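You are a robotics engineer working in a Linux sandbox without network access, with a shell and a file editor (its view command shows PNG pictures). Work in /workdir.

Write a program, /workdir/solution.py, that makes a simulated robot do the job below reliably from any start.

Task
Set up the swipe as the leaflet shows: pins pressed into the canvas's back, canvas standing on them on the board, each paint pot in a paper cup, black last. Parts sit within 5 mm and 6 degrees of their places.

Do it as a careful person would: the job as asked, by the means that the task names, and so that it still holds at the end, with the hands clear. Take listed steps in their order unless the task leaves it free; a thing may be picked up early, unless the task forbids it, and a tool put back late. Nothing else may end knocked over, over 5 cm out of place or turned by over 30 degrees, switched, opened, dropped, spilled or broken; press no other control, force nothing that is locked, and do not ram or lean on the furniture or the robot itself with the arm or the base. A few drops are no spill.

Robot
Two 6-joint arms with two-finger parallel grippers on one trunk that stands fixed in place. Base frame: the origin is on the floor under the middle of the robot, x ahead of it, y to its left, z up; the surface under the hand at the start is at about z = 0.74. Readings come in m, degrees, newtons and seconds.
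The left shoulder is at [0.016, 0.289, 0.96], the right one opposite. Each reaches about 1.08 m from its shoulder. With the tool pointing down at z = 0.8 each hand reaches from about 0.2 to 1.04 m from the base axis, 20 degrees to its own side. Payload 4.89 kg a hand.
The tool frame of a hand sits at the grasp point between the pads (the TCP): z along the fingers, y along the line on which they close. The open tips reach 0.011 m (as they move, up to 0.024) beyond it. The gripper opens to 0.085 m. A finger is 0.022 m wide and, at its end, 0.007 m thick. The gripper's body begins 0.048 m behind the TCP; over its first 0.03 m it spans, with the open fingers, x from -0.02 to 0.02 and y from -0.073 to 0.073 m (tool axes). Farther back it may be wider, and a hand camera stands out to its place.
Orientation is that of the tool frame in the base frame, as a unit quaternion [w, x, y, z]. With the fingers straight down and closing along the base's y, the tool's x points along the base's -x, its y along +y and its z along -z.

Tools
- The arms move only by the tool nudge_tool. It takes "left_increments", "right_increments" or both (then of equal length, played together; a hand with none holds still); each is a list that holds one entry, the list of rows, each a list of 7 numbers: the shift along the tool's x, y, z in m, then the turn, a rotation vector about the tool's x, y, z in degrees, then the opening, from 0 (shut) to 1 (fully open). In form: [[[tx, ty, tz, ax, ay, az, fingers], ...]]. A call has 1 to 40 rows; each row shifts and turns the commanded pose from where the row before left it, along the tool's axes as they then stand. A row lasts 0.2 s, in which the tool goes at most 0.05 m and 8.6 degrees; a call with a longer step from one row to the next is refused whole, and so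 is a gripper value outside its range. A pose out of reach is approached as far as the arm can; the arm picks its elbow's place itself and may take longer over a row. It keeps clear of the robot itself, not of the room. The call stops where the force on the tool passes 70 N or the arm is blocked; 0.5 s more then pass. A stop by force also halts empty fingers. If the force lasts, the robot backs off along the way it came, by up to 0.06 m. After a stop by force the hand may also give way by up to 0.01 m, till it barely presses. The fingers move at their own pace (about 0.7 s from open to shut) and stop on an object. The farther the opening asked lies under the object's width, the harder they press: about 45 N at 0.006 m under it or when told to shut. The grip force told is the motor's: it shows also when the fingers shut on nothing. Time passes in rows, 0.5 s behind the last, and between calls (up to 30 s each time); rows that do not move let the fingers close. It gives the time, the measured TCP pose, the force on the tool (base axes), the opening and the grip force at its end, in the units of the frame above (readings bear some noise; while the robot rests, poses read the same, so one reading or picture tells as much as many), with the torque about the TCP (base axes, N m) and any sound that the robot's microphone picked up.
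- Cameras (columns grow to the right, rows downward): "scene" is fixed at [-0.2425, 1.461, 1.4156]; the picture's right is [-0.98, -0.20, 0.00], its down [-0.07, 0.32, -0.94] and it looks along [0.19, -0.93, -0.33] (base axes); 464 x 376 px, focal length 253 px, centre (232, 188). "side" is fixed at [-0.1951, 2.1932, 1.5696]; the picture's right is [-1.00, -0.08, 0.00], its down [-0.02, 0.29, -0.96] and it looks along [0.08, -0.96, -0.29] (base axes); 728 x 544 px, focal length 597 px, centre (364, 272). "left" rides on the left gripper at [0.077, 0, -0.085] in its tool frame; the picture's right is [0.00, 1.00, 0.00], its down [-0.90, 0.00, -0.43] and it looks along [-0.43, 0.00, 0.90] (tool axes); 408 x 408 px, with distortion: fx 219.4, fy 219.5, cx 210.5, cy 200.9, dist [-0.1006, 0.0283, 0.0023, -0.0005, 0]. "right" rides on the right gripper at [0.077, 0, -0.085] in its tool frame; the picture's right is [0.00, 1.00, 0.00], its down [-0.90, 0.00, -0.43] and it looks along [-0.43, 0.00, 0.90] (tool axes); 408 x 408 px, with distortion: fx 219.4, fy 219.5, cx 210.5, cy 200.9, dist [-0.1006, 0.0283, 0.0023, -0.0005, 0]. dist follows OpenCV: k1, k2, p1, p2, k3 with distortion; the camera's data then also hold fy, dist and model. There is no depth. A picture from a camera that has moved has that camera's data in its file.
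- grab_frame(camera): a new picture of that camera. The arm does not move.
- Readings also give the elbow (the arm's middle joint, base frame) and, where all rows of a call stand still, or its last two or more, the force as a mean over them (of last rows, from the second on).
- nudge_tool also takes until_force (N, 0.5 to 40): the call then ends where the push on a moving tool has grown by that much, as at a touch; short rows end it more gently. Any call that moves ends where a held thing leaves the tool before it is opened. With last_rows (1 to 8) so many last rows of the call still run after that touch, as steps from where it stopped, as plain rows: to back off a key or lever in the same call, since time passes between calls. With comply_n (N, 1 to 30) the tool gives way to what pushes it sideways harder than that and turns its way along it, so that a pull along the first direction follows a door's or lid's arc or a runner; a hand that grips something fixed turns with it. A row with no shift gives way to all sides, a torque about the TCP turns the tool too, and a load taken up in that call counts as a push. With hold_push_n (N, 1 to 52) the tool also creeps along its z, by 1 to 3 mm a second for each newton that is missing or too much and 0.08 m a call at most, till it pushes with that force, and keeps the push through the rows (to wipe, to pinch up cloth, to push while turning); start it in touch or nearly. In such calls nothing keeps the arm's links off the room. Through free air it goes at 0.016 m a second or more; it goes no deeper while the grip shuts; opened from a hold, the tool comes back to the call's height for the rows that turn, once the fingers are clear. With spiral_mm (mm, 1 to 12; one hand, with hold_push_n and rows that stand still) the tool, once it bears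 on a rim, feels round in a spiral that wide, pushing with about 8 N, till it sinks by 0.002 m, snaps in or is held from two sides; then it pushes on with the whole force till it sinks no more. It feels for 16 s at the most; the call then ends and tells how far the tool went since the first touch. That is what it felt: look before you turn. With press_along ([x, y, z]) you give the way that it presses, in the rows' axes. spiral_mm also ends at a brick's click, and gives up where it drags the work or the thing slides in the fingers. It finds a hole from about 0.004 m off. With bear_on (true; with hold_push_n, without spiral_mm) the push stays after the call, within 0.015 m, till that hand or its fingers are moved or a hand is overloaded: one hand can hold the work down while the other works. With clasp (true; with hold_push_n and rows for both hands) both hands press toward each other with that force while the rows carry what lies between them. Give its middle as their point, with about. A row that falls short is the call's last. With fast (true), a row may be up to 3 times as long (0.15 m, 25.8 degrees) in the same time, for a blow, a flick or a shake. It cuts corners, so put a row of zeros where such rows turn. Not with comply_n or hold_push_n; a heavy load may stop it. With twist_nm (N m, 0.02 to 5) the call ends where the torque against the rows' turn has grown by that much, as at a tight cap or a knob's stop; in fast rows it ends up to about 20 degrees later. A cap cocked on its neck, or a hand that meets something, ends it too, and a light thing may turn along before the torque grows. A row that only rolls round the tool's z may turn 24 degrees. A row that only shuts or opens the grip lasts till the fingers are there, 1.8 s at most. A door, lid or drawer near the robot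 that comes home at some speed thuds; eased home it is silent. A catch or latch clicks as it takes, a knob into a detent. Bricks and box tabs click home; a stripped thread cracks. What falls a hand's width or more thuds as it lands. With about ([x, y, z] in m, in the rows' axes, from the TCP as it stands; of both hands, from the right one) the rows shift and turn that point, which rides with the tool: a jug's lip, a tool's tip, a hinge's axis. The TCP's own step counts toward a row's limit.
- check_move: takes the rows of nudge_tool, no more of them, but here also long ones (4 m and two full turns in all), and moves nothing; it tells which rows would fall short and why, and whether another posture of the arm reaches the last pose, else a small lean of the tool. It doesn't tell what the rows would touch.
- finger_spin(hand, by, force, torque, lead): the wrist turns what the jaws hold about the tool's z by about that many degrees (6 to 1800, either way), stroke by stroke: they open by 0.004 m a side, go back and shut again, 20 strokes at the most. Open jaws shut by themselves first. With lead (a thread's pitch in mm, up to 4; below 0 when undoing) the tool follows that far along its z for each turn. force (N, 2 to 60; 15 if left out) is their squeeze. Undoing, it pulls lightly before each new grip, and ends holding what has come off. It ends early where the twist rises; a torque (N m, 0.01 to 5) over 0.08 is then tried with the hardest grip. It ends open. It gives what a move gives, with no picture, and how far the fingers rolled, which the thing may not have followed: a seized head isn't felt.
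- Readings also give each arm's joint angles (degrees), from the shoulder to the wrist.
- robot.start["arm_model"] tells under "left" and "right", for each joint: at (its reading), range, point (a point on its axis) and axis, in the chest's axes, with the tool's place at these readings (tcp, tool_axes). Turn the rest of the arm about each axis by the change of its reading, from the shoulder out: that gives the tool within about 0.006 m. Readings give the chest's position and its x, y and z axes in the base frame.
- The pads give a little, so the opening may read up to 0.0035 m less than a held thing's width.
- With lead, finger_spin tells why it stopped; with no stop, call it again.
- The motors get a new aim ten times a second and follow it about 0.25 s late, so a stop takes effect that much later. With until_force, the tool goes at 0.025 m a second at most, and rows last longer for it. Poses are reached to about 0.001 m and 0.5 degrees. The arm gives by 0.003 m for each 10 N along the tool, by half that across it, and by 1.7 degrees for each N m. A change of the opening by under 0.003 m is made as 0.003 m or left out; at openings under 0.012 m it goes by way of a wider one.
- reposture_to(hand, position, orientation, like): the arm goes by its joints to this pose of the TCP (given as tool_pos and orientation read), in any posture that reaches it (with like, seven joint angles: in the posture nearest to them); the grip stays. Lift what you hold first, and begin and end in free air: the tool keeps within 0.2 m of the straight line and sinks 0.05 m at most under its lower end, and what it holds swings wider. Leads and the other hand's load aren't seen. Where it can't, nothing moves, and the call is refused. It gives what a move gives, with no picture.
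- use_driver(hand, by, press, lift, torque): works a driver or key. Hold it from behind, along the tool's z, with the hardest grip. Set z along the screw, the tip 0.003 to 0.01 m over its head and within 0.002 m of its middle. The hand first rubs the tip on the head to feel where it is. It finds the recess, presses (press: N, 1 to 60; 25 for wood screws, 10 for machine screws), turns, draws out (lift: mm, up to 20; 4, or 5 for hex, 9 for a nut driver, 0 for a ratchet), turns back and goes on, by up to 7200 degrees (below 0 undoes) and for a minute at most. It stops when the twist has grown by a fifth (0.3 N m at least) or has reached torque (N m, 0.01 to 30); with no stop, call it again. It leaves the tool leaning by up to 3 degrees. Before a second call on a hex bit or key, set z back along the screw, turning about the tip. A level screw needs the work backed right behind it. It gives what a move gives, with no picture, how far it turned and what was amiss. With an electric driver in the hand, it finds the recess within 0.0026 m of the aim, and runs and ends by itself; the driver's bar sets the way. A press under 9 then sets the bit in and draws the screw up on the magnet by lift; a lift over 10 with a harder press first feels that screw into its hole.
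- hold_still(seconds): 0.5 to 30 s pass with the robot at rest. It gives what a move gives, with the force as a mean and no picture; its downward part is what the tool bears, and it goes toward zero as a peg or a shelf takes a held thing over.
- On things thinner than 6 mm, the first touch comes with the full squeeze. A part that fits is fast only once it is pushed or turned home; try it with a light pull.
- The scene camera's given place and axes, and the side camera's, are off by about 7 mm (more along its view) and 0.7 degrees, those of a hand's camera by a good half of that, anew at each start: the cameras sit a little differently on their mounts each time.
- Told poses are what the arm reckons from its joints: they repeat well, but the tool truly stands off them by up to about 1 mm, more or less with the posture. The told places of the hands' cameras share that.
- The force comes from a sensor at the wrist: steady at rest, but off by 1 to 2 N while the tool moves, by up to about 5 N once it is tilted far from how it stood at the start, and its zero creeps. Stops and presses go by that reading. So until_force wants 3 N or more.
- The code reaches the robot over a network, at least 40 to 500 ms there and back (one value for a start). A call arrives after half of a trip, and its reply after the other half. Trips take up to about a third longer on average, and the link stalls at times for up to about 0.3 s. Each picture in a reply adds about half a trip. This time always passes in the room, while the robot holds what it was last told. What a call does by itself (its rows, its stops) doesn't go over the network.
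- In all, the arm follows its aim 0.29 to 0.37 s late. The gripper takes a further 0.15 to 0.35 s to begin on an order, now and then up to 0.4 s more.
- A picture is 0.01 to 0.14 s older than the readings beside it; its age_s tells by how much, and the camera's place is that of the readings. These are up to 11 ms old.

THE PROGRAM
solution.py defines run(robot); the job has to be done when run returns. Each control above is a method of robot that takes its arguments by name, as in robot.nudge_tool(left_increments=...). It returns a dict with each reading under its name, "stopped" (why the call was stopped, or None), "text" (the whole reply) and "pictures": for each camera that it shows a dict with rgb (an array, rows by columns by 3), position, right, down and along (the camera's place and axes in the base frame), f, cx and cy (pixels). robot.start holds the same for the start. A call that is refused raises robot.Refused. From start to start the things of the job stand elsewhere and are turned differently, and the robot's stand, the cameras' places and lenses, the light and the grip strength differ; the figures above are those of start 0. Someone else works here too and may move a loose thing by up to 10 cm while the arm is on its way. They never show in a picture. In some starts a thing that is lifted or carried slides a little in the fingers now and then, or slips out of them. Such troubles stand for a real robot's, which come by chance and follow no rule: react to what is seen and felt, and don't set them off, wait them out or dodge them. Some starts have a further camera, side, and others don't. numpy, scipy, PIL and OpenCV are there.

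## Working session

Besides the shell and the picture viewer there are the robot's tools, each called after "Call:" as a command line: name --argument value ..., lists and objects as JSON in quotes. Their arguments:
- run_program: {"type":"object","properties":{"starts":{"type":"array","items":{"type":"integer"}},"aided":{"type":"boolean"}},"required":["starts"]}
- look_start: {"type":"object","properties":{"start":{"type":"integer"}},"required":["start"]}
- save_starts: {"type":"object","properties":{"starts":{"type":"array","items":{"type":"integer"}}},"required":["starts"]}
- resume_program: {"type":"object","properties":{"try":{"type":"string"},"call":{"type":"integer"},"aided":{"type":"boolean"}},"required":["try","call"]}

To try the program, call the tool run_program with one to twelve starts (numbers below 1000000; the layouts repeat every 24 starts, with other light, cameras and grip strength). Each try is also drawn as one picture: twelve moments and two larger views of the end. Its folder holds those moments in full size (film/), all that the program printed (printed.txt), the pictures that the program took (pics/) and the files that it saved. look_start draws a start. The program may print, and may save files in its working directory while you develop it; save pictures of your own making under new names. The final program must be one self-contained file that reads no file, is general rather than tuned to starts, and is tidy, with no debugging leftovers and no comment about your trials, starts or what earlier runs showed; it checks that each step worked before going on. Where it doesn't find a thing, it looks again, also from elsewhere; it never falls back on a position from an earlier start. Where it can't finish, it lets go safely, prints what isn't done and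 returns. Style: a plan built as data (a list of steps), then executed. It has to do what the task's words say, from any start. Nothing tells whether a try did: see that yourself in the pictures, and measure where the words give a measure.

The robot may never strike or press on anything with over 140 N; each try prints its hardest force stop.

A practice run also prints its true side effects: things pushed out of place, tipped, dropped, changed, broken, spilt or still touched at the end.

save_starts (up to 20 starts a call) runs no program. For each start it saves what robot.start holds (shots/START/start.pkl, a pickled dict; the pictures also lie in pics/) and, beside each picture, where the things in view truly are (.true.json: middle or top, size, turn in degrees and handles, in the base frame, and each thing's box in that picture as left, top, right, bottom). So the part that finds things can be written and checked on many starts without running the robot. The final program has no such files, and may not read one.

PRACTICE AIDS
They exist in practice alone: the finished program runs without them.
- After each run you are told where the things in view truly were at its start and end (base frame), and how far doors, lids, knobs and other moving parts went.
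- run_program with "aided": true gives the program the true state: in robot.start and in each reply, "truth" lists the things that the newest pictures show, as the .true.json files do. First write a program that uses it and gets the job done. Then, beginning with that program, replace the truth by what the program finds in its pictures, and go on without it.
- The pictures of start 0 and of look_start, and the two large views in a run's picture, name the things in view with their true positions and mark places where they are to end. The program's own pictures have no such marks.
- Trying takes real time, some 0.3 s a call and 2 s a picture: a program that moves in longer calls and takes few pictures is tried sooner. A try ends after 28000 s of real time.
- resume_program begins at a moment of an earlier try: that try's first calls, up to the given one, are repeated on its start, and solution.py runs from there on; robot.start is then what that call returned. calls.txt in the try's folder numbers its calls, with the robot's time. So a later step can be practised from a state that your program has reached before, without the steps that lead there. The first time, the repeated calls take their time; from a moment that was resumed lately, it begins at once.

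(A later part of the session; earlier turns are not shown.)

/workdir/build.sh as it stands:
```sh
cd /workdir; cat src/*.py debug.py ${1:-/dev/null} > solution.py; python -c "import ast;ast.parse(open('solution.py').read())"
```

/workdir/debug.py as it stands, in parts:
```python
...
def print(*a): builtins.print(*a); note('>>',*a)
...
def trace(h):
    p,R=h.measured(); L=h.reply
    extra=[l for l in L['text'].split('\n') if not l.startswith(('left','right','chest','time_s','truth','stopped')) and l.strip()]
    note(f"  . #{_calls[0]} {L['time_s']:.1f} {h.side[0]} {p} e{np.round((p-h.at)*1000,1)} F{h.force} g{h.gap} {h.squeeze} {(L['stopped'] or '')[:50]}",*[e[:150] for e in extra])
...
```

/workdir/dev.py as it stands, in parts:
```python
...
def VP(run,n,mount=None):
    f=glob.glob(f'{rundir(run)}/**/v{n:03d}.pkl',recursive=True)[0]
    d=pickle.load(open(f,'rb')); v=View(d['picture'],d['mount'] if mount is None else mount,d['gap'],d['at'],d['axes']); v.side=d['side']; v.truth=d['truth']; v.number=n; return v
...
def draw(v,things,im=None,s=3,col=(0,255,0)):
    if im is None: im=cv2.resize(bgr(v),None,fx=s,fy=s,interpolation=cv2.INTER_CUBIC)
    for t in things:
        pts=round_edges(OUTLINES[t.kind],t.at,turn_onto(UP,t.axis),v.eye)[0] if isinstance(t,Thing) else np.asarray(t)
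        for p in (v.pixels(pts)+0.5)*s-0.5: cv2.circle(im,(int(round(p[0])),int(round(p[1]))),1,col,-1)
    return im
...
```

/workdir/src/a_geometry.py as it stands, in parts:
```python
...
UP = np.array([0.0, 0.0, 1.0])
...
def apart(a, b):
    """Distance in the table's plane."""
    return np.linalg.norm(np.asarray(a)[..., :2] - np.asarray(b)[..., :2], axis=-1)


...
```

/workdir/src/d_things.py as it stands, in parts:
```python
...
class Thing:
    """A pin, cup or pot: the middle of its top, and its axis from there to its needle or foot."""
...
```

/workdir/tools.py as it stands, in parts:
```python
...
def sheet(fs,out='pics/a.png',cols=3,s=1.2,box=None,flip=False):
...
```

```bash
        """Puts a cup into a well, or the pot of a colour into the cup there."""
        scene = self.scene
        colours = [colour for colour, state in zip(LEAFLET_ORDER, scene.wells) if state != "pot"]
        if scene.wells[k] == "unknown":
            return
        self.search(self.right, self.take_in_right, lambda: len(scene.stock("cup")) >= scene.wells.count("empty")
                    and all(scene.stock("pot", colour) for colour in colours), "cups or pots")
        self.reviewed = False
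        self.fetch(scene.stock(kind, colour), scene.home(kind, k))
        hand = self.holder
        for _ in range(3):
            at, axes = self.placing(scene.home(kind, k))
            self.move_over(hand, at + UP * RISES[kind], axes)
            view = hand.look()
            thing = self.check_hold(view)
            if not scene.confirm_board(view):
                self.find_board(hand)
                continue
            if angle_between(thing.axis, -UP) > 5:
                continue
            at, axes = self.placing(scene.home(kind, k))
            hand.arrive(at + UP * 0.065, axes, 0.001)
            hand.feel(-UP * (0.067 if kind == "cup" else 0.075), 4)
            note("   down", (hand.measured()[0] - at) * 1000)
            if hand.measured()[0][2] < at[2] + 0.005:
                scene.wells[k] = "unknown"
                return self.let_go()
        raise Trouble(f"the {kind} doesn't go into its place")

    # ------------------------------------------------------------ at the end, and after a trouble

    def review(self):
        """Looks the whole set-up over once more."""
        self.use(self.left)
        self.look_at_canvas()
        unseen = set(range(len(WELLS))) - set(self.scene.note_rack(self.overlook(self.left, self.scene.home("cup", 2).at, 0.36, 0, 8)))
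        for k in unseen:
            self.look_at_well(k)
        self.reviewed = True

    def put_aside(self):
        """Leaves the held thing in a free place."""
        thing, grasp = self.in_hand(), Grasp(self.holder, self.style, *self.holder.measured(), 0)
        for spot in free_spots(self.scene, thing, thing.at):
            if np.isfinite(placings(self.scene, grasp, thing, resting(thing, spot))[2].min()):
                return self.lay_down(resting(thing, spot))
        raise Trouble(f"there is no room to put the {thing.kind} aside")

    def recover(self):
        """Leaves the hands clear of the table, and empty but for the canvas."""
        for _ in range(3):
            try:
                if self.held and self.holding():
                    self.put_aside()
                self.holder = self.held = None
                for hand in self.hands:
                    if hand not in self.canvas_grip:
                        hand.load = np.zeros((0, 3))
                        if hand.at[2] < OVERHEAD:
                            hand.shift(UP * HOVER, 0.015)
                return
            except Trouble as trouble:
                print(f"Getting clear: {trouble}")

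    def clear_hands(self):
        for hand in self.hands:
            self.rest(hand)

    def hands_clear(self):
        return all(np.linalg.norm(hand.at - RESTS[hand.side]) < 0.02 for hand in self.hands)
E
cat > src/h_plan.py <<'E'


# ---------------------------------------------------------------- the plan

@dataclass
class Step:
    """What is to be so, the actions that do it and then look at the result, and the test whether it is so."""
    name: str
    actions: list
    done: object
    tries: int = 6


def make_plan(job):
    scene = job.scene
    plan = [Step(f"{hand.side} camera tuned on the board", [partial(job.tune_camera, hand)], partial(job.tuned.count, hand), 3)
            for hand in (job.right, job.left)]
    plan += [Step(f"pin {n} pressed into the canvas", [job.press_pin, job.look_at_holes], lambda n=n: scene.holes.count("pin") >= n)
             for n in range(1, len(HOLES) + 1)]
    plan += [Step("canvas standing on the board", [job.stand_canvas, job.look_at_canvas], job.canvas_stands)]
    plan += [Step(f"cup {k + 1} in the rack", [partial(job.fill_well, "cup", k), partial(job.look_at_well, k)],
                  lambda k=k: scene.wells[k] in ("cup", "pot")) for k in range(len(WELLS))]
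    plan += [Step(f"{colour} pot in its cup", [partial(job.fill_well, "pot", k, colour), partial(job.look_at_well, k)],
                  lambda k=k: scene.wells[k] == "pot") for k, colour in enumerate(LEAFLET_ORDER)]
    return plan + [Step("set-up looked over", [job.review], lambda: job.reviewed), Step("hands clear", [job.clear_hands], job.hands_clear)]


def run(robot):
    job = Job(robot)
    plan, tries = make_plan(job), Counter()
    while step := next((step for step in plan if not step.done()), None):
        if tries[step.name] == step.tries:
            print("Not done:", "; ".join(step.name for step in plan if not step.done()))
            return
        tries[step.name] += 1
        checkpoint(job, step)
        for action in step.actions:
            try:
                action()
            except Trouble as trouble:
                print(f"{step.name}: {trouble}")
                job.recover()
    print("The swipe is set up.")
E
cat > debug.py <<'E'


import pickle, builtins, time as _time, os as _os, base64 as _b64
np.set_printoptions(precision=4,suppress=True,linewidth=200,legacy='1.25')
_log=open('log.txt','w',buffering=1)
def note(*a): builtins.print(*a,file=_log)
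def print(*a): builtins.print(*a); note('>>',*a)
_calls=[0]; _t0=_time.time(); RESUME=None; SKIP=None
class _Counting:
    def __init__(self,robot): self._r=robot; self.start=robot.start; self.Refused=robot.Refused
    def __getattr__(self,name):
        f=getattr(self._r,name)
        def call(**k): _calls[0]+=1; return f(**k)
        return call
def trace(h):
    p,R=h.measured(); L=h.reply
    extra=[l for l in L['text'].split('\n') if not l.startswith(('left','right','chest','time_s','truth','stopped')) and l.strip()]
    note(f"  . #{_calls[0]} {L['time_s']:.1f} {h.side[0]} {p} e{np.round((p-h.at)*1000,1)} F{h.force} g{h.gap} {h.squeeze} {(L['stopped'] or '')[:50]}",*[e[:150] for e in extra])
_n=[0]
def _saved_look(self):
    r=self.robot.grab_frame(camera=self.side); pic=r['pictures'][self.side]; _n[0]+=1
    v=View(pic,self.mount,self.gap,*self.measured())
    pickle.dump(dict(picture=pic,mount=self.mount.copy(),gap=v.gap,at=v.tool_at,axes=v.tool_axes,side=self.side,truth=r.get('truth')),open(f'v{_n[0]:03d}.pkl','wb'))
    note(f'  look v{_n[0]:03d} {self.side}')
    v.number=_n[0]; v.truth=r.get('truth')
    return v
Hand.look=_saved_look
def checkpoint(job,step):
    note(f'== STEP {step.name} #{_calls[0]} real {_time.time()-_t0:.0f} cpu {_time.process_time():.0f}')
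    sc=dict(vars(job.scene)); sc['loose']=[vars(t) for t in sc['loose']]
    st=dict(calls=_calls[0],n=_n[0],scene=sc,tuned=[h.side for h in job.tuned],grip={h.side:g for h,g in job.canvas_grip.items()},
            hands=[{k:({a:b for a,b in v.items() if a not in('pictures','truth','arm_model')} if k=='reply' else v) for k,v in vars(h).items() if k!='robot'} for h in job.hands])
    pickle.dump(st,open(f's{_calls[0]:03d}.pkl','wb'))
_init=Job.__init__
def _job_init(self,robot):
    robot=_Counting(robot)
    if RESUME:
        st=pickle.loads(_b64.b64decode(RESUME)); robot.start=st['hands'][0]['reply']
    _init(self,robot)
    note('cwd',_os.getcwd())
    if RESUME:
        _calls[0]=st['calls']; _n[0]=st['n']
        for h,d in zip(self.hands,st['hands']): vars(h).update(d)
        by={h.side:h for h in self.hands}
        vars(self.scene).update(st['scene']); self.scene.loose=[Thing(**t) for t in st['scene']['loose']]
        self.tuned+=[by[s] for s in st['tuned']]; self.canvas_grip.update({by[s]:g for s,g in st['grip'].items()})
Job.__init__=_job_init
_plan=make_plan
def make_plan(job):
    plan=_plan(job)
    return [s for s in plan if not (SKIP and SKIP(job,s.name))]
E
cat > resume.sh <<'E'
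# usage: sh resume.sh runs/NNN_startK CALL [extra]
cd /workdir; f=$(printf "%s/s%03d.pkl" $1 $2); (echo "RESUME='$(base64 -w0 $f)'"; cat ${3:-/dev/null}) > /tmp/res.py; sh build.sh /tmp/res.py
E
cat > x.py <<'E'
import pickle
for n in range(24):
    st=pickle.load(open(f'/workdir/shots/{n}/start.pkl','rb')); print(n,st['left_tool_pos'],st['right_tool_pos'])
E
python3 x.py | head -14; sh build.sh; python3 -m pyflakes solution.py 2>&1 | head
```

```text
0 [0.5488, 0.1131, 1.0815] [0.649, -0.4148, 0.9967]
1 [0.5822, 0.1586, 1.0033] [0.6131, -0.2217, 1.086]
2 [0.6467, 0.2429, 1.0678] [0.5846, -0.275, 1.0858]
3 [0.5281, 0.188, 1.0467] [0.6727, -0.3018, 1.0795]
4 [0.5869, 0.2445, 1.0253] [0.6091, -0.3587, 1.0262]
5 [0.6192, 0.1536, 1.0805] [0.5195, -0.3099, 1.0215]
6 [0.5441, 0.135, 1.0353] [0.6369, -0.3806, 1.0229]
7 [0.5509, 0.1041, 1.0114] [0.4752, -0.3679, 1.0725]
8 [0.7038, 0.3772, 1.027] [0.6799, -0.248, 1.0343]
9 [0.5317, 0.1763, 1.0689] [0.3892, -0.6218, 0.9914]
10 [0.7072, 0.2998, 1.029] [0.6024, -0.2596, 1.0206]
11 [0.556, 0.069, 1.023] [0.5588, -0.4344, 0.9939]
12 [0.6152, 0.1912, 1.0425] [0.6837, -0.3702, 1.0178]
13 [0.6411, 0.0814, 0.9908] [0.611, -0.4207, 1.0763]
python3.13: No module named pyflakes
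```

```bash
cd /workdir && python3 - <<'E'
s=open('debug.py').read()
s=s.replace("RESUME=None; SKIP=None","RESUME=None; SKIP=None; DEADLINE=1e18")
s=s.replace("def trace(h):\n","class _Late(Exception): pass\ndef trace(h):\n    if _time.time()>DEADLINE: raise _Late()\n")
s+='''_run=run
def run(robot):
    try: _run(robot)
    except _Late: print('out of real time')
'''
open('debug.py','w').write(s)
E
cat > mode.py <<E
DEADLINE=$(( $(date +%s) + 2700 ))
SKIP=lambda job,name: any(abs(job.left.at[0]-x)<2e-4 for x in (0.5441,0.5509,0.7038,0.5317)) and ('pin' in name or 'canvas' in name)
E
sh build.sh mode.py
```

```text
(no output)
```

Call:
run_program --starts '[0,1,2,3,6,7,8,9]' --aided true

```text
start 0: the program ran to its end; ended at 771 s after 310 calls; force stops 0; side effects: none; picture: runs/017_start0/film.png
truly, at the start (base frame, m): narrow canvas middle [0.791, 0.125, 0.751], turned 2.0 degrees; small paper cup middle [0.671, -0.373, 0.768], turned 30.0 degrees; green paint pot middle [0.867, -0.389, 0.778], turned 8.0 degrees; small paper cup middle [0.668, -0.463, 0.768], turned -8.0 degrees; magenta paint pot middle [1.085, -0.479, 0.778], turned 164.0 degrees; small paper cup middle [0.65, -0.586, 0.768], turned -18.0 degrees; teal paint pot middle [0.987, -0.301, 0.778], turned 106.0 degrees; small paper cup middle [0.774, -0.378, 0.768], turned 24.0 degrees; violet paint pot middle [0.794, -0.622, 0.778], turned -32.0 degrees; small paper cup middle [0.806, -0.474, 0.768], turned -16.0 degrees; black paint pot middle [0.914, -0.474, 0.778], turned -4.0 degrees; blue push pin middle [0.769, 0.328, 0.752], turned 136.0 degrees; blue push pin middle [0.663, 0.333, 0.752], turned 69.0 degrees; blue push pin middle [0.951, 0.306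, 0.752], turned 69.0 degrees; blue push pin middle [0.979, 0.052, 0.752], turned -167.0 degrees; pouring board middle [0.796, -0.14, 0.757], turned -90.0 degrees
truly, at the end (base frame, m): narrow canvas middle [0.751, -0.14, 0.794], turned 90.0 degrees; small paper cup middle [0.671, -0.373, 0.768], turned 30.0 degrees; green paint pot middle [0.867, -0.389, 0.778], turned 8.0 degrees; small paper cup middle [0.668, -0.463, 0.768], turned -8.0 degrees; magenta paint pot middle [1.085, -0.479, 0.778], turned 164.0 degrees; small paper cup middle [0.859, -0.003, 0.786], turned 123.0 degrees; teal paint pot middle [0.987, -0.301, 0.778], turned 106.0 degrees; small paper cup middle [0.774, -0.378, 0.768], turned 24.0 degrees; violet paint pot middle [0.794, -0.622, 0.778], turned -32.0 degrees; small paper cup middle [0.806, -0.474, 0.768], turned -16.0 degrees; black paint pot middle [0.914, -0.474, 0.778], turned -4.0 degrees; blue push pin middle [0.713, -0.002, 0.774], turned -85.0 degrees; blue push pin middle [0.787, -0.002, 0.774], turned -69.0 degrees; blue push pin middle [0.714, -0.279, 0.774], turned 62.0 degrees; blue push pin middle [0.788, -0.279, 0.774], turned -82.0 degrees; pouring board middle [0.796, -0.14, 0.757], turned -90.0 degrees
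pin 4 pressed into the canvas: the left arm didn't get through: stopped in row 24 (left hand): the held thing left the tool; the commanded pose is now the measured one
pin 4 pressed into the canvas: the pin doesn't go in
pin 4 pressed into the canvas: the pin doesn't go in
cup 1 in the rack: the cup has slipped out
cup 1 in the rack: it can't be seen what the well holds
cup 1 in the rack: cups or pots not found
cup 1 in the rack: it can't be seen what the well holds
canvas standing on the board: the canvas stands off its place
canvas standing on the board: the left arm didn't get through: fell short
canvas standing on the board: the canvas stands off its place
canvas standing on the board: the left arm didn't get through: fell short
canvas standing on the board: the canvas stands off its place
canvas standing on the board: the left arm didn't get through: fell short
canvas standing on the board: the canvas stands off its place
canvas standing on the board: the left arm didn't get through: fell short
canvas standing on the board: the canvas stands off its place
canvas standing on the board: the left arm didn't get through: fell short
Not done: canvas standing on the board; cup 1 in the rack; cup 2 in the rack; cup 3 in the rack; cup 4 in the rack; cup 5 in the rack; green pot in its cup; magenta pot in its cup; teal pot in its cup; violet pot in its cup; black pot in its cup; set-up looked over; hands clear

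start 1: the program ran to its end; ended at 668 s after 229 calls; force stops 0; side effects: none; picture: runs/017_start1/film.png
truly, at the start (base frame, m): narrow canvas middle [0.912, 0.281, 0.751], turned 1.0 degrees; small paper cup middle [0.714, -0.229, 0.768], turned 6.0 degrees; green paint pot middle [1.036, -0.112, 0.778], turned 39.0 degrees; small paper cup middle [0.726, -0.312, 0.768], turned 7.0 degrees; magenta paint pot middle [1.031, -0.314, 0.778], turned -4.0 degrees; small paper cup middle [0.798, -0.425, 0.768], turned 97.0 degrees; teal paint pot middle [0.901, -0.229, 0.778], turned 2.0 degrees; small paper cup middle [0.799, -0.224, 0.768], turned -1.0 degrees; violet paint pot middle [0.917, -0.432, 0.778], turned 38.0 degrees; small paper cup middle [0.862, -0.314, 0.768], turned 15.0 degrees; black paint pot middle [0.943, -0.315, 0.778], turned 5.0 degrees; blue push pin middle [0.695, 0.217, 0.752], turned -163.0 degrees; blue push pin middle [0.688, 0.384, 0.752], turned -139.0 degrees; blue push pin middle [0.895, 0.472, 0.752], turned -107.0 degrees; blue push pin middle [1.062, 0.419, 0.752], turned 52.0 degrees; pouring board middle [0.846, 0.01, 0.757], turned -90.0 degrees
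truly, at the end (base frame, m): narrow canvas middle [0.801, 0.01, 0.794], turned 90.0 degrees; small paper cup middle [0.92, 0.142, 0.787], turned 11.0 degrees; green paint pot middle [1.036, -0.112, 0.778], turned 39.0 degrees; small paper cup middle [0.726, -0.312, 0.768], turned 7.0 degrees; magenta paint pot middle [1.031, -0.314, 0.778], turned -4.0 degrees; small paper cup middle [0.798, -0.425, 0.768], turned 97.0 degrees; teal paint pot middle [0.901, -0.229, 0.778], turned 2.0 degrees; small paper cup middle [0.799, -0.224, 0.768], turned -1.0 degrees; violet paint pot middle [0.917, -0.432, 0.778], turned 38.0 degrees; small paper cup middle [0.862, -0.314, 0.768], turned 15.0 degrees; black paint pot middle [0.943, -0.315, 0.778], turned 5.0 degrees; blue push pin middle [0.764, 0.148, 0.774], turned -76.0 degrees; blue push pin middle [0.838, -0.129, 0.774], turned 147.0 degrees; blue push pin middle [0.764, -0.129, 0.774], turned -86.0 degrees; pouring board middle [0.845, 0.01, 0.757], turned -90.0 degrees; leaflet middle [1.195, 0.129, 0.873], turned -91.0 degrees
cup 1 in the rack: the fingers missed the cup
Getting clear: the left arm didn't get through: stopped in row 5 (left hand): the held thing left the tool; the commanded pose is now the measured one
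cup 1 in the rack: it can't be seen what the well holds
cup 1 in the rack: it can't be seen what the well holds
cup 1 in the rack: it can't be seen what the well holds
cup 1 in the rack: it can't be seen what the well holds
cup 1 in the rack: it can't be seen what the well holds
Not done: cup 1 in the rack; cup 2 in the rack; cup 3 in the rack; cup 4 in the rack; cup 5 in the rack; green pot in its cup; magenta pot in its cup; teal pot in its cup; violet pot in its cup; black pot in its cup; set-up looked over; hands clear

start 2: the program ran to its end; ended at 556 s after 195 calls; force stops 0; side effects: none; picture: runs/017_start2/film.png
truly, at the start (base frame, m): narrow canvas middle [0.802, 0.235, 0.751], turned 0.0 degrees; small paper cup middle [0.649, -0.286, 0.768], turned 14.0 degrees; green paint pot middle [0.971, -0.292, 0.778], turned 2.0 degrees; small paper cup middle [0.677, -0.368, 0.768], turned 9.0 degrees; magenta paint pot middle [1.055, -0.337, 0.778], turned -151.0 degrees; small paper cup middle [0.717, -0.503, 0.768], turned -9.0 degrees; teal paint pot middle [0.855, -0.278, 0.778], turned -2.0 degrees; small paper cup middle [0.645, -0.182, 0.768], turned -3.0 degrees; violet paint pot middle [0.901, -0.565, 0.778], turned 131.0 degrees; small paper cup middle [0.772, -0.328, 0.768], turned 22.0 degrees; black paint pot middle [0.86, -0.425, 0.778], turned -19.0 degrees; blue push pin middle [0.739, 0.43, 0.752], turned -113.0 degrees; blue push pin middle [0.627, 0.335, 0.752], turned 118.0 degrees; blue push pin middle [0.989, 0.435, 0.752], turned 69.0 degrees; blue push pin middle [1.071, 0.353, 0.752], turned 24.0 degrees; pin block middle [0.797, 0.35, 0.75], turned -90.0 degrees
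truly, at the end (base frame, m): narrow canvas middle [0.802, 0.235, 0.751], turned 0.0 degrees; small paper cup middle [0.649, -0.286, 0.768], turned 14.0 degrees; green paint pot middle [0.971, -0.292, 0.778], turned 2.0 degrees; small paper cup middle [0.677, -0.368, 0.768], turned 9.0 degrees; magenta paint pot middle [1.055, -0.337, 0.778], turned -151.0 degrees; small paper cup middle [0.717, -0.503, 0.768], turned -9.0 degrees; teal paint pot middle [0.855, -0.278, 0.778], turned -2.0 degrees; small paper cup middle [0.645, -0.182, 0.768], turned -3.0 degrees; violet paint pot middle [0.901, -0.565, 0.778], turned 131.0 degrees; small paper cup middle [0.772, -0.328, 0.768], turned 22.0 degrees; black paint pot middle [0.86, -0.425, 0.778], turned -19.0 degrees; blue push pin middle [0.94, 0.271, 0.771], turned -144.0 degrees; blue push pin middle [0.94, 0.197, 0.771], turned -121.0 degrees; blue push pin middle [0.9, 0.361, 0.752], turned 173.0 degrees; blue push pin middle [1.08, 0.38, 0.752], turned -41.0 degrees; pin block middle [0.797, 0.35, 0.75], turned -90.0 degrees
pin 1 pressed into the canvas: the left arm didn't get through: stopped in row 9 (left hand): the held thing left the tool; the commanded pose is now the measured one
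pin 3 pressed into the canvas: the left arm didn't get through: stopped in row 36 (left hand): the held thing left the tool; the commanded pose is now the measured one
pin 3 pressed into the canvas: the pin doesn't go in
Getting clear: there is no room to put the pin down
Getting clear: there is no room to put the pin aside
Getting clear: there is no room to put the pin aside
pin 3 pressed into the canvas: canvas or pins not found
Getting clear: there is no room to put the pin aside
Getting clear: there is no room to put the pin aside
Getting clear: there is no room to put the pin aside
pin 3 pressed into the canvas: the pin is no longer where it was
Getting clear: there is no room to put the pin aside
Getting clear: there is no room to put the pin aside
Getting clear: there is no room to put the pin aside
pin 3 pressed into the canvas: there is no way to take the pin
Getting clear: there is no room to put the pin aside
Getting clear: there is no room to put the pin aside
Getting clear: there is no room to put the pin aside
pin 3 pressed into the canvas: the fingers missed the pin
Not done: pin 3 pressed into the canvas; pin 4 pressed into the canvas; canvas standing on the board; cup 1 in the rack; cup 2 in the rack; cup 3 in the rack; cup 4 in the rack; cup 5 in the rack; green pot in its cup; magenta pot in its cup; teal pot in its cup; violet pot in its cup; black pot in its cup; set-up looked over; hands clear

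start 3: the program ran to its end; ended at 740 s after 302 calls; force stops 0; side effects: none; picture: runs/017_start3/film.png
truly, at the start (base frame, m): narrow canvas middle [0.814, 0.236, 0.751], turned -4.0 degrees; small paper cup middle [0.659, -0.281, 0.768], turned -1.0 degrees; green paint pot middle [1.015, -0.302, 0.778], turned 9.0 degrees; small paper cup middle [0.649, -0.369, 0.768], turned 8.0 degrees; magenta paint pot middle [0.961, -0.384, 0.778], turned -98.0 degrees; small paper cup middle [0.814, -0.512, 0.768], turned -15.0 degrees; teal paint pot middle [0.871, -0.299, 0.778], turned 176.0 degrees; small paper cup middle [0.789, -0.295, 0.768], turned -20.0 degrees; violet paint pot middle [0.698, -0.555, 0.778], turned -145.0 degrees; small paper cup middle [0.746, -0.38, 0.768], turned 25.0 degrees; black paint pot middle [0.872, -0.385, 0.778], turned 18.0 degrees; blue push pin middle [0.686, 0.463, 0.752], turned -178.0 degrees; blue push pin middle [0.644, 0.36, 0.752], turned 164.0 degrees; blue push pin middle [1.044, 0.357, 0.752], turned 78.0 degrees; blue push pin middle [0.882, 0.4, 0.752], turned -162.0 degrees; pin block middle [0.787, 0.365, 0.75], turned -84.0 degrees
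truly, at the end (base frame, m): narrow canvas middle [0.752, -0.041, 0.794], turned 90.0 degrees; small paper cup middle [0.87, 0.092, 0.787], turned 32.0 degrees; green paint pot middle [1.015, -0.302, 0.778], turned 9.0 degrees; small paper cup middle [0.649, -0.369, 0.768], turned 8.0 degrees; magenta paint pot middle [0.961, -0.384, 0.778], turned -98.0 degrees; small paper cup middle [0.814, -0.512, 0.768], turned -15.0 degrees; teal paint pot middle [0.871, -0.299, 0.778], turned 176.0 degrees; small paper cup middle [0.789, -0.295, 0.768], turned -20.0 degrees; violet paint pot middle [0.698, -0.555, 0.778], turned -145.0 degrees; small paper cup middle [0.746, -0.38, 0.768], turned 25.0 degrees; black paint pot middle [0.872, -0.385, 0.778], turned 18.0 degrees; blue push pin middle [0.789, 0.098, 0.774], turned -100.0 degrees; blue push pin middle [0.715, -0.179, 0.774], turned 37.0 degrees; blue push pin middle [0.715, 0.098, 0.774], turned -115.0 degrees; blue push pin middle [0.789, -0.179, 0.774], turned -86.0 degrees; pouring board middle [0.795, -0.04, 0.757], turned -90.0 degrees
pin 3 pressed into the canvas: the pin doesn't go in
pin 3 pressed into the canvas: the pin doesn't go in
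cup 1 in the rack: it can't be seen what the well holds
cup 1 in the rack: it can't be seen what the well holds
cup 1 in the rack: it can't be seen what the well holds
cup 1 in the rack: it can't be seen what the well holds
cup 1 in the rack: it can't be seen what the well holds
cup 1 in the rack: it can't be seen what the well holds
Not done: cup 1 in the rack; cup 2 in the rack; cup 3 in the rack; cup 4 in the rack; cup 5 in the rack; green pot in its cup; magenta pot in its cup; teal pot in its cup; violet pot in its cup; black pot in its cup; set-up looked over; hands clear

start 6: the program ran to its end; ended at 596 s after 200 calls; force stops 0; side effects: none; picture: runs/017_start6/film.png
truly, at the start (base frame, m): narrow canvas middle [0.826, 0.203, 0.751], turned 0.0 degrees; small paper cup middle [0.724, -0.351, 0.768], turned -5.0 degrees; green paint pot middle [1.026, -0.226, 0.778], turned -92.0 degrees; small paper cup middle [0.714, -0.435, 0.768], turned -13.0 degrees; magenta paint pot middle [1.013, -0.46, 0.778], turned 13.0 degrees; small paper cup middle [0.754, -0.538, 0.768], turned 14.0 degrees; teal paint pot middle [0.969, -0.316, 0.778], turned -98.0 degrees; small paper cup middle [0.843, -0.333, 0.768], turned 8.0 degrees; violet paint pot middle [0.88, -0.569, 0.778], turned -96.0 degrees; small paper cup middle [0.805, -0.458, 0.768], turned -92.0 degrees; black paint pot middle [0.901, -0.435, 0.778], turned -17.0 degrees; blue push pin middle [0.681, 0.009, 0.752], turned -113.0 degrees; blue push pin middle [0.96, 0.407, 0.752], turned 83.0 degrees; blue push pin middle [1.045, 0.12, 0.752], turned 126.0 degrees; pin block middle [0.847, 0.3, 0.75], turned -90.0 degrees
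truly, at the end (base frame, m): narrow canvas middle [0.826, 0.203, 0.751], turned 0.0 degrees; small paper cup middle [0.915, -0.023, 0.78], turned -175.0 degrees; green paint pot middle [1.026, -0.226, 0.778], turned -92.0 degrees; small paper cup middle [0.714, -0.435, 0.768], turned -13.0 degrees; magenta paint pot middle [1.013, -0.46, 0.778], turned 13.0 degrees; small paper cup middle [0.915, 0.045, 0.78], turned 24.0 degrees; teal paint pot middle [0.969, -0.316, 0.778], turned -98.0 degrees; small paper cup middle [0.916, -0.091, 0.78], turned 66.0 degrees; violet paint pot middle [0.88, -0.569, 0.778], turned -96.0 degrees; small paper cup middle [0.738, 0.205, 0.778], turned 110.0 degrees; black paint pot middle [0.901, -0.435, 0.778], turned -17.0 degrees; blue push pin middle [0.681, 0.009, 0.752], turned -113.0 degrees; blue push pin middle [0.96, 0.407, 0.752], turned 83.0 degrees; blue push pin middle [1.045, 0.12, 0.752], turned 126.0 degrees; pouring board middle [0.845, -0.09, 0.757], turned -90.0 degrees; leaflet middle [1.2, -0.078, 0.873], turned -91.0 degrees
cup 2 in the rack: the cup doesn't go into its place
cup 2 in the rack: the cup is no longer where it was
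cup 3 in the rack: the cup has slipped out
cup 4 in the rack: the cup is no longer where it was
cup 4 in the rack: cups or pots not found
cup 4 in the rack: cups or pots not found
cup 4 in the rack: cups or pots not found
cup 4 in the rack: cups or pots not found
cup 4 in the rack: cups or pots not found
Not done: cup 4 in the rack; cup 5 in the rack; green pot in its cup; magenta pot in its cup; teal pot in its cup; violet pot in its cup; black pot in its cup; set-up looked over; hands clear

start 7: the program ran to its end; ended at 207 s after 80 calls; force stops 0; side effects: none; picture: runs/017_start7/film.png
truly, at the start (base frame, m): narrow canvas middle [0.793, 0.119, 0.751], turned 5.0 degrees; small paper cup middle [0.663, -0.404, 0.768], turned -1.0 degrees; green paint pot middle [0.957, -0.333, 0.778], turned 106.0 degrees; small paper cup middle [0.662, -0.485, 0.768], turned 3.0 degrees; magenta paint pot middle [1.039, -0.485, 0.778], turned -157.0 degrees; small paper cup middle [0.676, -0.611, 0.768], turned 180.0 degrees; teal paint pot middle [0.873, -0.387, 0.778], turned -6.0 degrees; small paper cup middle [0.763, -0.376, 0.768], turned 1.0 degrees; violet paint pot middle [0.837, -0.557, 0.778], turned -84.0 degrees; small paper cup middle [0.753, -0.466, 0.768], turned -84.0 degrees; black paint pot middle [0.931, -0.479, 0.778], turned 4.0 degrees; blue push pin middle [0.635, -0.047, 0.752], turned -152.0 degrees; blue push pin middle [0.834, 0.253, 0.752], turned 20.0 degrees; blue push pin middle [0.978, -0.052, 0.752], turned 18.0 degrees; blue push pin middle [1.015, 0.153, 0.752], turned 75.0 degrees; pin block middle [0.748, 0.285, 0.75], turned -60.0 degrees
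truly, at the end (base frame, m): narrow canvas middle [0.793, 0.119, 0.751], turned 5.0 degrees; small paper cup middle [0.663, -0.404, 0.768], turned -1.0 degrees; green paint pot middle [0.957, -0.333, 0.778], turned 106.0 degrees; small paper cup middle [0.662, -0.485, 0.768], turned 3.0 degrees; magenta paint pot middle [1.039, -0.485, 0.778], turned -157.0 degrees; small paper cup middle [0.871, -0.005, 0.787], turned -34.0 degrees; teal paint pot middle [0.873, -0.387, 0.778], turned -6.0 degrees; small paper cup middle [0.763, -0.376, 0.768], turned 1.0 degrees; violet paint pot middle [0.837, -0.557, 0.778], turned -84.0 degrees; small paper cup middle [0.753, -0.466, 0.768], turned -84.0 degrees; black paint pot middle [0.931, -0.479, 0.778], turned 4.0 degrees; blue push pin middle [0.635, -0.047, 0.752], turned -152.0 degrees; blue push pin middle [0.978, -0.052, 0.752], turned 18.0 degrees; blue push pin middle [1.015, 0.153, 0.752], turned 75.0 degrees; pouring board middle [0.795, -0.14, 0.757], turned -90.0 degrees; leaflet middle [1.136, -0.119, 0.873], turned -90.0 degrees
cup 1 in the rack: it can't be seen what the well holds
cup 1 in the rack: it can't be seen what the well holds
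cup 1 in the rack: it can't be seen what the well holds
cup 1 in the rack: it can't be seen what the well holds
cup 1 in the rack: it can't be seen what the well holds
cup 1 in the rack: it can't be seen what the well holds
Not done: cup 1 in the rack; cup 2 in the rack; cup 3 in the rack; cup 4 in the rack; cup 5 in the rack; green pot in its cup; magenta pot in its cup; teal pot in its cup; violet pot in its cup; black pot in its cup; set-up looked over; hands clear

start 8: the program ran to its end; ended at 458 s after 156 calls; force stops 0; side effects: none; picture: runs/017_start8/film.png
truly, at the start (base frame, m): narrow canvas middle [0.767, 0.335, 0.751], turned 2.0 degrees; small paper cup middle [0.688, -0.197, 0.768], turned -5.0 degrees; green paint pot middle [0.964, -0.021, 0.778], turned -159.0 degrees; small paper cup middle [0.667, -0.288, 0.768], turned 2.0 degrees; magenta paint pot middle [0.952, -0.32, 0.778], turned -75.0 degrees; small paper cup middle [0.825, -0.352, 0.768], turned 24.0 degrees; teal paint pot middle [0.964, -0.197, 0.778], turned 34.0 degrees; small paper cup middle [0.818, -0.18, 0.768], turned -6.0 degrees; violet paint pot middle [0.817, -0.437, 0.778], turned -88.0 degrees; small paper cup middle [0.77, -0.265, 0.768], turned -25.0 degrees; black paint pot middle [0.86, -0.255, 0.778], turned 3.0 degrees; blue push pin middle [1.003, 0.389, 0.752], turned -26.0 degrees; blue push pin middle [0.728, 0.512, 0.752], turned -173.0 degrees; blue push pin middle [0.782, 0.411, 0.752], turned -60.0 degrees; blue push pin middle [0.926, 0.476, 0.752], turned -4.0 degrees; pin block middle [0.797, 0.45, 0.75], turned -90.0 degrees
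truly, at the end (base frame, m): narrow canvas middle [0.767, 0.335, 0.751], turned 2.0 degrees; small paper cup middle [0.674, -0.245, 0.763], turned -15.0 degrees; green paint pot middle [0.964, -0.021, 0.778], turned -159.0 degrees; small paper cup middle [0.866, 0.197, 0.78], turned 2.0 degrees; magenta paint pot middle [0.952, -0.32, 0.778], turned -75.0 degrees; small paper cup middle [0.825, -0.352, 0.768], turned 24.0 degrees; teal paint pot middle [0.964, -0.197, 0.778], turned 34.0 degrees; small paper cup middle [0.818, -0.18, 0.768], turned -6.0 degrees; violet paint pot middle [0.817, -0.437, 0.778], turned -88.0 degrees; small paper cup middle [0.77, -0.265, 0.768], turned -25.0 degrees; black paint pot middle [0.86, -0.255, 0.778], turned 3.0 degrees; blue push pin middle [1.003, 0.389, 0.752], turned -26.0 degrees; blue push pin middle [0.728, 0.512, 0.752], turned -173.0 degrees; blue push pin middle [0.782, 0.411, 0.752], turned -60.0 degrees; blue push pin middle [0.926, 0.476, 0.752], turned -4.0 degrees; pouring board middle [0.795, 0.06, 0.757], turned -90.0 degrees
cup 2 in the rack: the left arm didn't get through: stopped in row 6 (left hand): the held thing left the tool; the commanded pose is now the measured one
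cup 2 in the rack: cups or pots not found
cup 2 in the rack: cups or pots not found
cup 2 in the rack: cups or pots not found
cup 2 in the rack: cups or pots not found
cup 2 in the rack: cups or pots not found
Not done: cup 2 in the rack; cup 3 in the rack; cup 4 in the rack; cup 5 in the rack; green pot in its cup; magenta pot in its cup; teal pot in its cup; violet pot in its cup; black pot in its cup; set-up looked over; hands clear

start 9: the program ran to its end; ended at 191 s after 79 calls; force stops 0; side effects: none; picture: runs/017_start9/film.png
truly, at the start (base frame, m): narrow canvas middle [0.838, 0.287, 0.751], turned -172.0 degrees; small paper cup middle [0.675, -0.244, 0.768], turned -27.0 degrees; green paint pot middle [0.951, -0.153, 0.778], turned -90.0 degrees; small paper cup middle [0.661, -0.336, 0.768], turned -11.0 degrees; magenta paint pot middle [0.98, -0.372, 0.778], turned 127.0 degrees; small paper cup middle [0.772, -0.445, 0.768], turned -34.0 degrees; teal paint pot middle [0.878, -0.231, 0.778], turned -7.0 degrees; small paper cup middle [0.787, -0.252, 0.768], turned 0.0 degrees; violet paint pot middle [0.696, -0.546, 0.778], turned -109.0 degrees; small paper cup middle [0.788, -0.353, 0.768], turned -12.0 degrees; black paint pot middle [0.882, -0.337, 0.778], turned 11.0 degrees; blue push pin middle [0.773, 0.501, 0.752], turned 134.0 degrees; blue push pin middle [0.944, 0.518, 0.752], turned -169.0 degrees; blue push pin middle [0.864, 0.493, 0.752], turned 159.0 degrees; blue push pin middle [0.963, 0.444, 0.752], turned -178.0 degrees
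truly, at the end (base frame, m): narrow canvas middle [0.838, 0.287, 0.751], turned -172.0 degrees; small paper cup middle [0.675, -0.244, 0.768], turned -27.0 degrees; green paint pot middle [0.951, -0.153, 0.778], turned -90.0 degrees; small paper cup middle [0.869, 0.141, 0.786], turned -7.0 degrees; magenta paint pot middle [0.98, -0.372, 0.778], turned 127.0 degrees; small paper cup middle [0.772, -0.445, 0.768], turned -34.0 degrees; teal paint pot middle [0.878, -0.231, 0.778], turned -7.0 degrees; small paper cup middle [0.787, -0.252, 0.768], turned 0.0 degrees; violet paint pot middle [0.696, -0.546, 0.778], turned -109.0 degrees; small paper cup middle [0.788, -0.353, 0.768], turned -12.0 degrees; black paint pot middle [0.882, -0.337, 0.778], turned 11.0 degrees; blue push pin middle [0.773, 0.501, 0.752], turned 134.0 degrees; blue push pin middle [0.944, 0.518, 0.752], turned -169.0 degrees; blue push pin middle [0.864, 0.493, 0.752], turned 159.0 degrees; blue push pin middle [0.963, 0.444, 0.752], turned -178.0 degrees; pouring board middle [0.795, 0.01, 0.757], turned -90.0 degrees
cup 1 in the rack: it can't be seen what the well holds
cup 1 in the rack: it can't be seen what the well holds
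cup 1 in the rack: it can't be seen what the well holds
cup 1 in the rack: it can't be seen what the well holds
cup 1 in the rack: it can't be seen what the well holds
cup 1 in the rack: it can't be seen what the well holds
Not done: cup 1 in the rack; cup 2 in the rack; cup 3 in the rack; cup 4 in the rack; cup 5 in the rack; green pot in its cup; magenta pot in its cup; teal pot in its cup; violet pot in its cup; black pot in its cup; set-up looked over; hands clear
```

```bash
cd /workdir; for s in 0 1 2 3 6 7 8 9; do grep STEP runs/017_start$s/log.txt | tail -1; done; grep cwd runs/017_start0/log.txt; sed -n '/STEP cup 1/,$p' runs/017_start7/log.txt | cut -c1-190 | head -42
```

```text
== STEP canvas standing on the board #309 real 1662 cpu 39
== STEP cup 1 in the rack #223 real 1385 cpu 29
== STEP pin 3 pressed into the canvas #184 real 1092 cpu 51
== STEP cup 1 in the rack #296 real 1612 cpu 31
== STEP cup 4 in the rack #180 real 941 cpu 60
== STEP cup 1 in the rack #74 real 330 cpu 15
== STEP cup 2 in the rack #136 real 658 cpu 54
== STEP cup 1 in the rack #73 real 298 cpu 15
cwd /workdir/runs/017_start0
== STEP cup 1 in the rack #20 real 104 cpu 6
  . #21 68.7 l [0.4993 0.5502 1.05  ] e[-0.7  0.2  0. ] F[ 0.1  0.1 -0.3] g0.0852 0.1 
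  . #22 72.3 r [ 0.7483 -0.3193  1.0666] e[-1.2  0.9 -0.6] F[-0.6  0.  -0.2] g0.0852 0.0 
  look v010 right
  . #24 76.7 r [ 0.768  -0.5498  1.067 ] e[-1.5  0.4 -0.2] F[-0.2  0.  -0.7] g0.0852 0.0 
  look v011 right
  . #26 81.4 r [ 0.6886 -0.6107  0.9272] e[-2.1  1.  -0.2] F[-0.1 -0.4 -0.3] g0.0852 0.0 
  look v012 right
   plan cup  [ 0.6748 -0.6118  0.795 ] [-0. -0. -1.] 0.72
      ('right', 0.07, 1.4, 10) None
  . #28 89.3 r [ 0.6739 -0.6114  0.8425] e[-1.2  0.1  0.1] F[ 0.1  0.2 -0.2] g0.0701 0.0 
  look v013 right
   hover cup [-0.0199 -0.5372  0.    ] 7.016709298534876e-15 0.8
  . #30 91.2 r [ 0.6752 -0.6118  0.8417] e[-1.1  0.4 -0.7] F[-0.1  0.2  0. ] g0.0701 0.1 
  . #31 94.2 r [ 0.675  -0.6116  0.8022] e[-1.3  0.6 -0.2] F[ 0.   0.  -0.1] g0.0701 0.1 
  . #32 95.7 r [ 0.675  -0.6115  0.8018] e[-1.3  0.7 -0.6] F[-0.1  0.2  0.8] g0.0487 1.7 
  . #33 102.0 r [ 0.864  -0.004   0.8921] e[-0.5  1.1 -1.7] F[-0.2 -0.9 -0.4] g0.0487 1.3 
  look v014 right
   in hand [ 1.2856 -0.1759  4.8744] [ 0.2596 -8.4655 -0.0473] 0.61
   board marks [1, 4, 5, 6, 7] [  0.7508  -0.1404 -90.1471]
  . #35 105.3 r [ 0.866  -0.0044  0.8971] e[-0.6  0.7 -1.6] F[-0.1 -0.1 -0.6] g0.0487 1.2 
  look v015 right
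   in hand [-0.0193 -0.0137  0.038 ] [ 0.1121 -0.4029 -0.0051] 0.56
   board marks [0, 1, 4, 5, 6, 7] [  0.7507  -0.1407 -90.1939]
  . #37 107.6 r [ 0.8664 -0.0059  0.8841] e[-1.   0.3 -1.3] F[-0.1  0.1 -0.2] g0.0487 1.2 
  . #38 111.0 r [ 0.8665 -0.0052  0.8307] e[-0.9  1.  12.3] F[-0.2 -0.5 -1. ] g0.0487 1.2 stopped in row 13 (right hand): the force on the t
   down [-0.2317  0.3092 11.9442]
  . #39 113.5 r [ 0.8668 -0.005   0.899 ] e[0.1 0.5 0.2] F[-0.2 -0.3 -0.2] g0.0487 1.2 
  look v016 right
   in hand [-1.0375 -0.4624  5.4916] [ 1.1709  3.1359 -0.0048] 0.63
   board marks [0, 1, 4, 5, 6, 7] [  0.7506  -0.1405 -90.216 ]
  . #41 115.7 r [ 0.8652 -0.006   0.8894] e[ 0.7 -0.2  0.4] F[-0.5  0.  -0.6] g0.0487 1.3 
  . #42 119.8 r [ 0.8649 -0.0059  0.822 ] e[ 0.4 -0.1  0. ] F[ 0.1 -0.1  0.5] g0.0487 1.7 
   down [ 0.2851 -0.6012 -2.2195]
  . #43 121.3 r [ 0.8649 -0.0058  0.822 ] e[0.4 0.  0. ] F[-0.4 -0.6 -0.2] g0.0655 0.0 
  . #44 123.4 r [ 0.865  -0.0058  0.8625] e[0.5 0.  0.5] F[-0.2 -0.6 -0.6] g0.0655 0.0 
  . #45 126.1 r [ 0.8614 -0.0046  0.952 ] e[1.1 0.4 0.2] F[-0.1 -0.5 -0.8] g0.0852 0.1 
  look v017 right
   rack empty [(2, 0.0), (3, 1.3), (1, 0.6)]
   rack cup []
   rack pot []
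   board marks [1, 5, 6, 7] [  0.7505  -0.1406 -90.2304]
```

```bash
cd /workdir && cat > t9.py <<'E'
from dev import *
ims=[]
for n in (13,14,15,16,17):
    v=VP('017_start7',n)
    c=min([t for t in v.truth if 'cup' in t['name']],key=lambda t:apart(np.array(t['centre']),v.tool_at)); print(n,c,v.tool_at,v.tool_axes[:,2],v.tool_axes[:,0])
    t=Thing('cup',np.array(c['centre'])+UP*0.0275,-UP)
    ims.append(draw(v,[t],s=2)[200:700,160:660])
sheet(ims,cols=3,s=0.9)
E
python3 t9.py
```

```text
13 {'name': 'small paper cup', 'centre': [0.676, -0.611, 0.768], 'size': [0.054, 0.054, 0.055], 'yaw': 180.0, 'tilt': 0, 'foot_top_z': [0.74, 0.795]} [ 0.6739 -0.6114  0.8425] [-0.1348 -0.113  -0.9844] [ 0.752   0.6352 -0.1759]
14 {'name': 'small paper cup', 'centre': [0.863, -0.003, 0.858], 'size': [0.054, 0.054, 0.055], 'yaw': -40.0, 'tilt': 0, 'foot_top_z': [0.83, 0.886]} [ 0.864  -0.004   0.8921] [ 0.1714  0.0011 -0.9852] [-0.9851  0.0101 -0.1714]
15 {'name': 'small paper cup', 'centre': [0.86, -0.003, 0.863], 'size': [0.054, 0.054, 0.055], 'yaw': -41.0, 'tilt': 8, 'foot_top_z': [0.83, 0.896]} [ 0.866  -0.0044  0.8971] [ 0.028   0.0039 -0.9996] [-0.9996  0.0101 -0.028 ]
16 {'name': 'small paper cup', 'centre': [0.862, -0.005, 0.87], 'size': [0.054, 0.054, 0.055], 'yaw': -37.0, 'tilt': 16, 'foot_top_z': [0.833, 0.907]} [ 0.8668 -0.005   0.899 ] [ 0.012   0.0079 -0.9999] [-0.9999  0.01   -0.012 ]
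17 {'name': 'small paper cup', 'centre': [0.871, -0.005, 0.787], 'size': [0.054, 0.054, 0.055], 'yaw': -34.0, 'tilt': 38, 'foot_top_z': [0.743, 0.831]} [ 0.8614 -0.0046  0.952 ] [ 0.1297 -0.0021 -0.9915] [-0.9915  0.0019 -0.1297]
```

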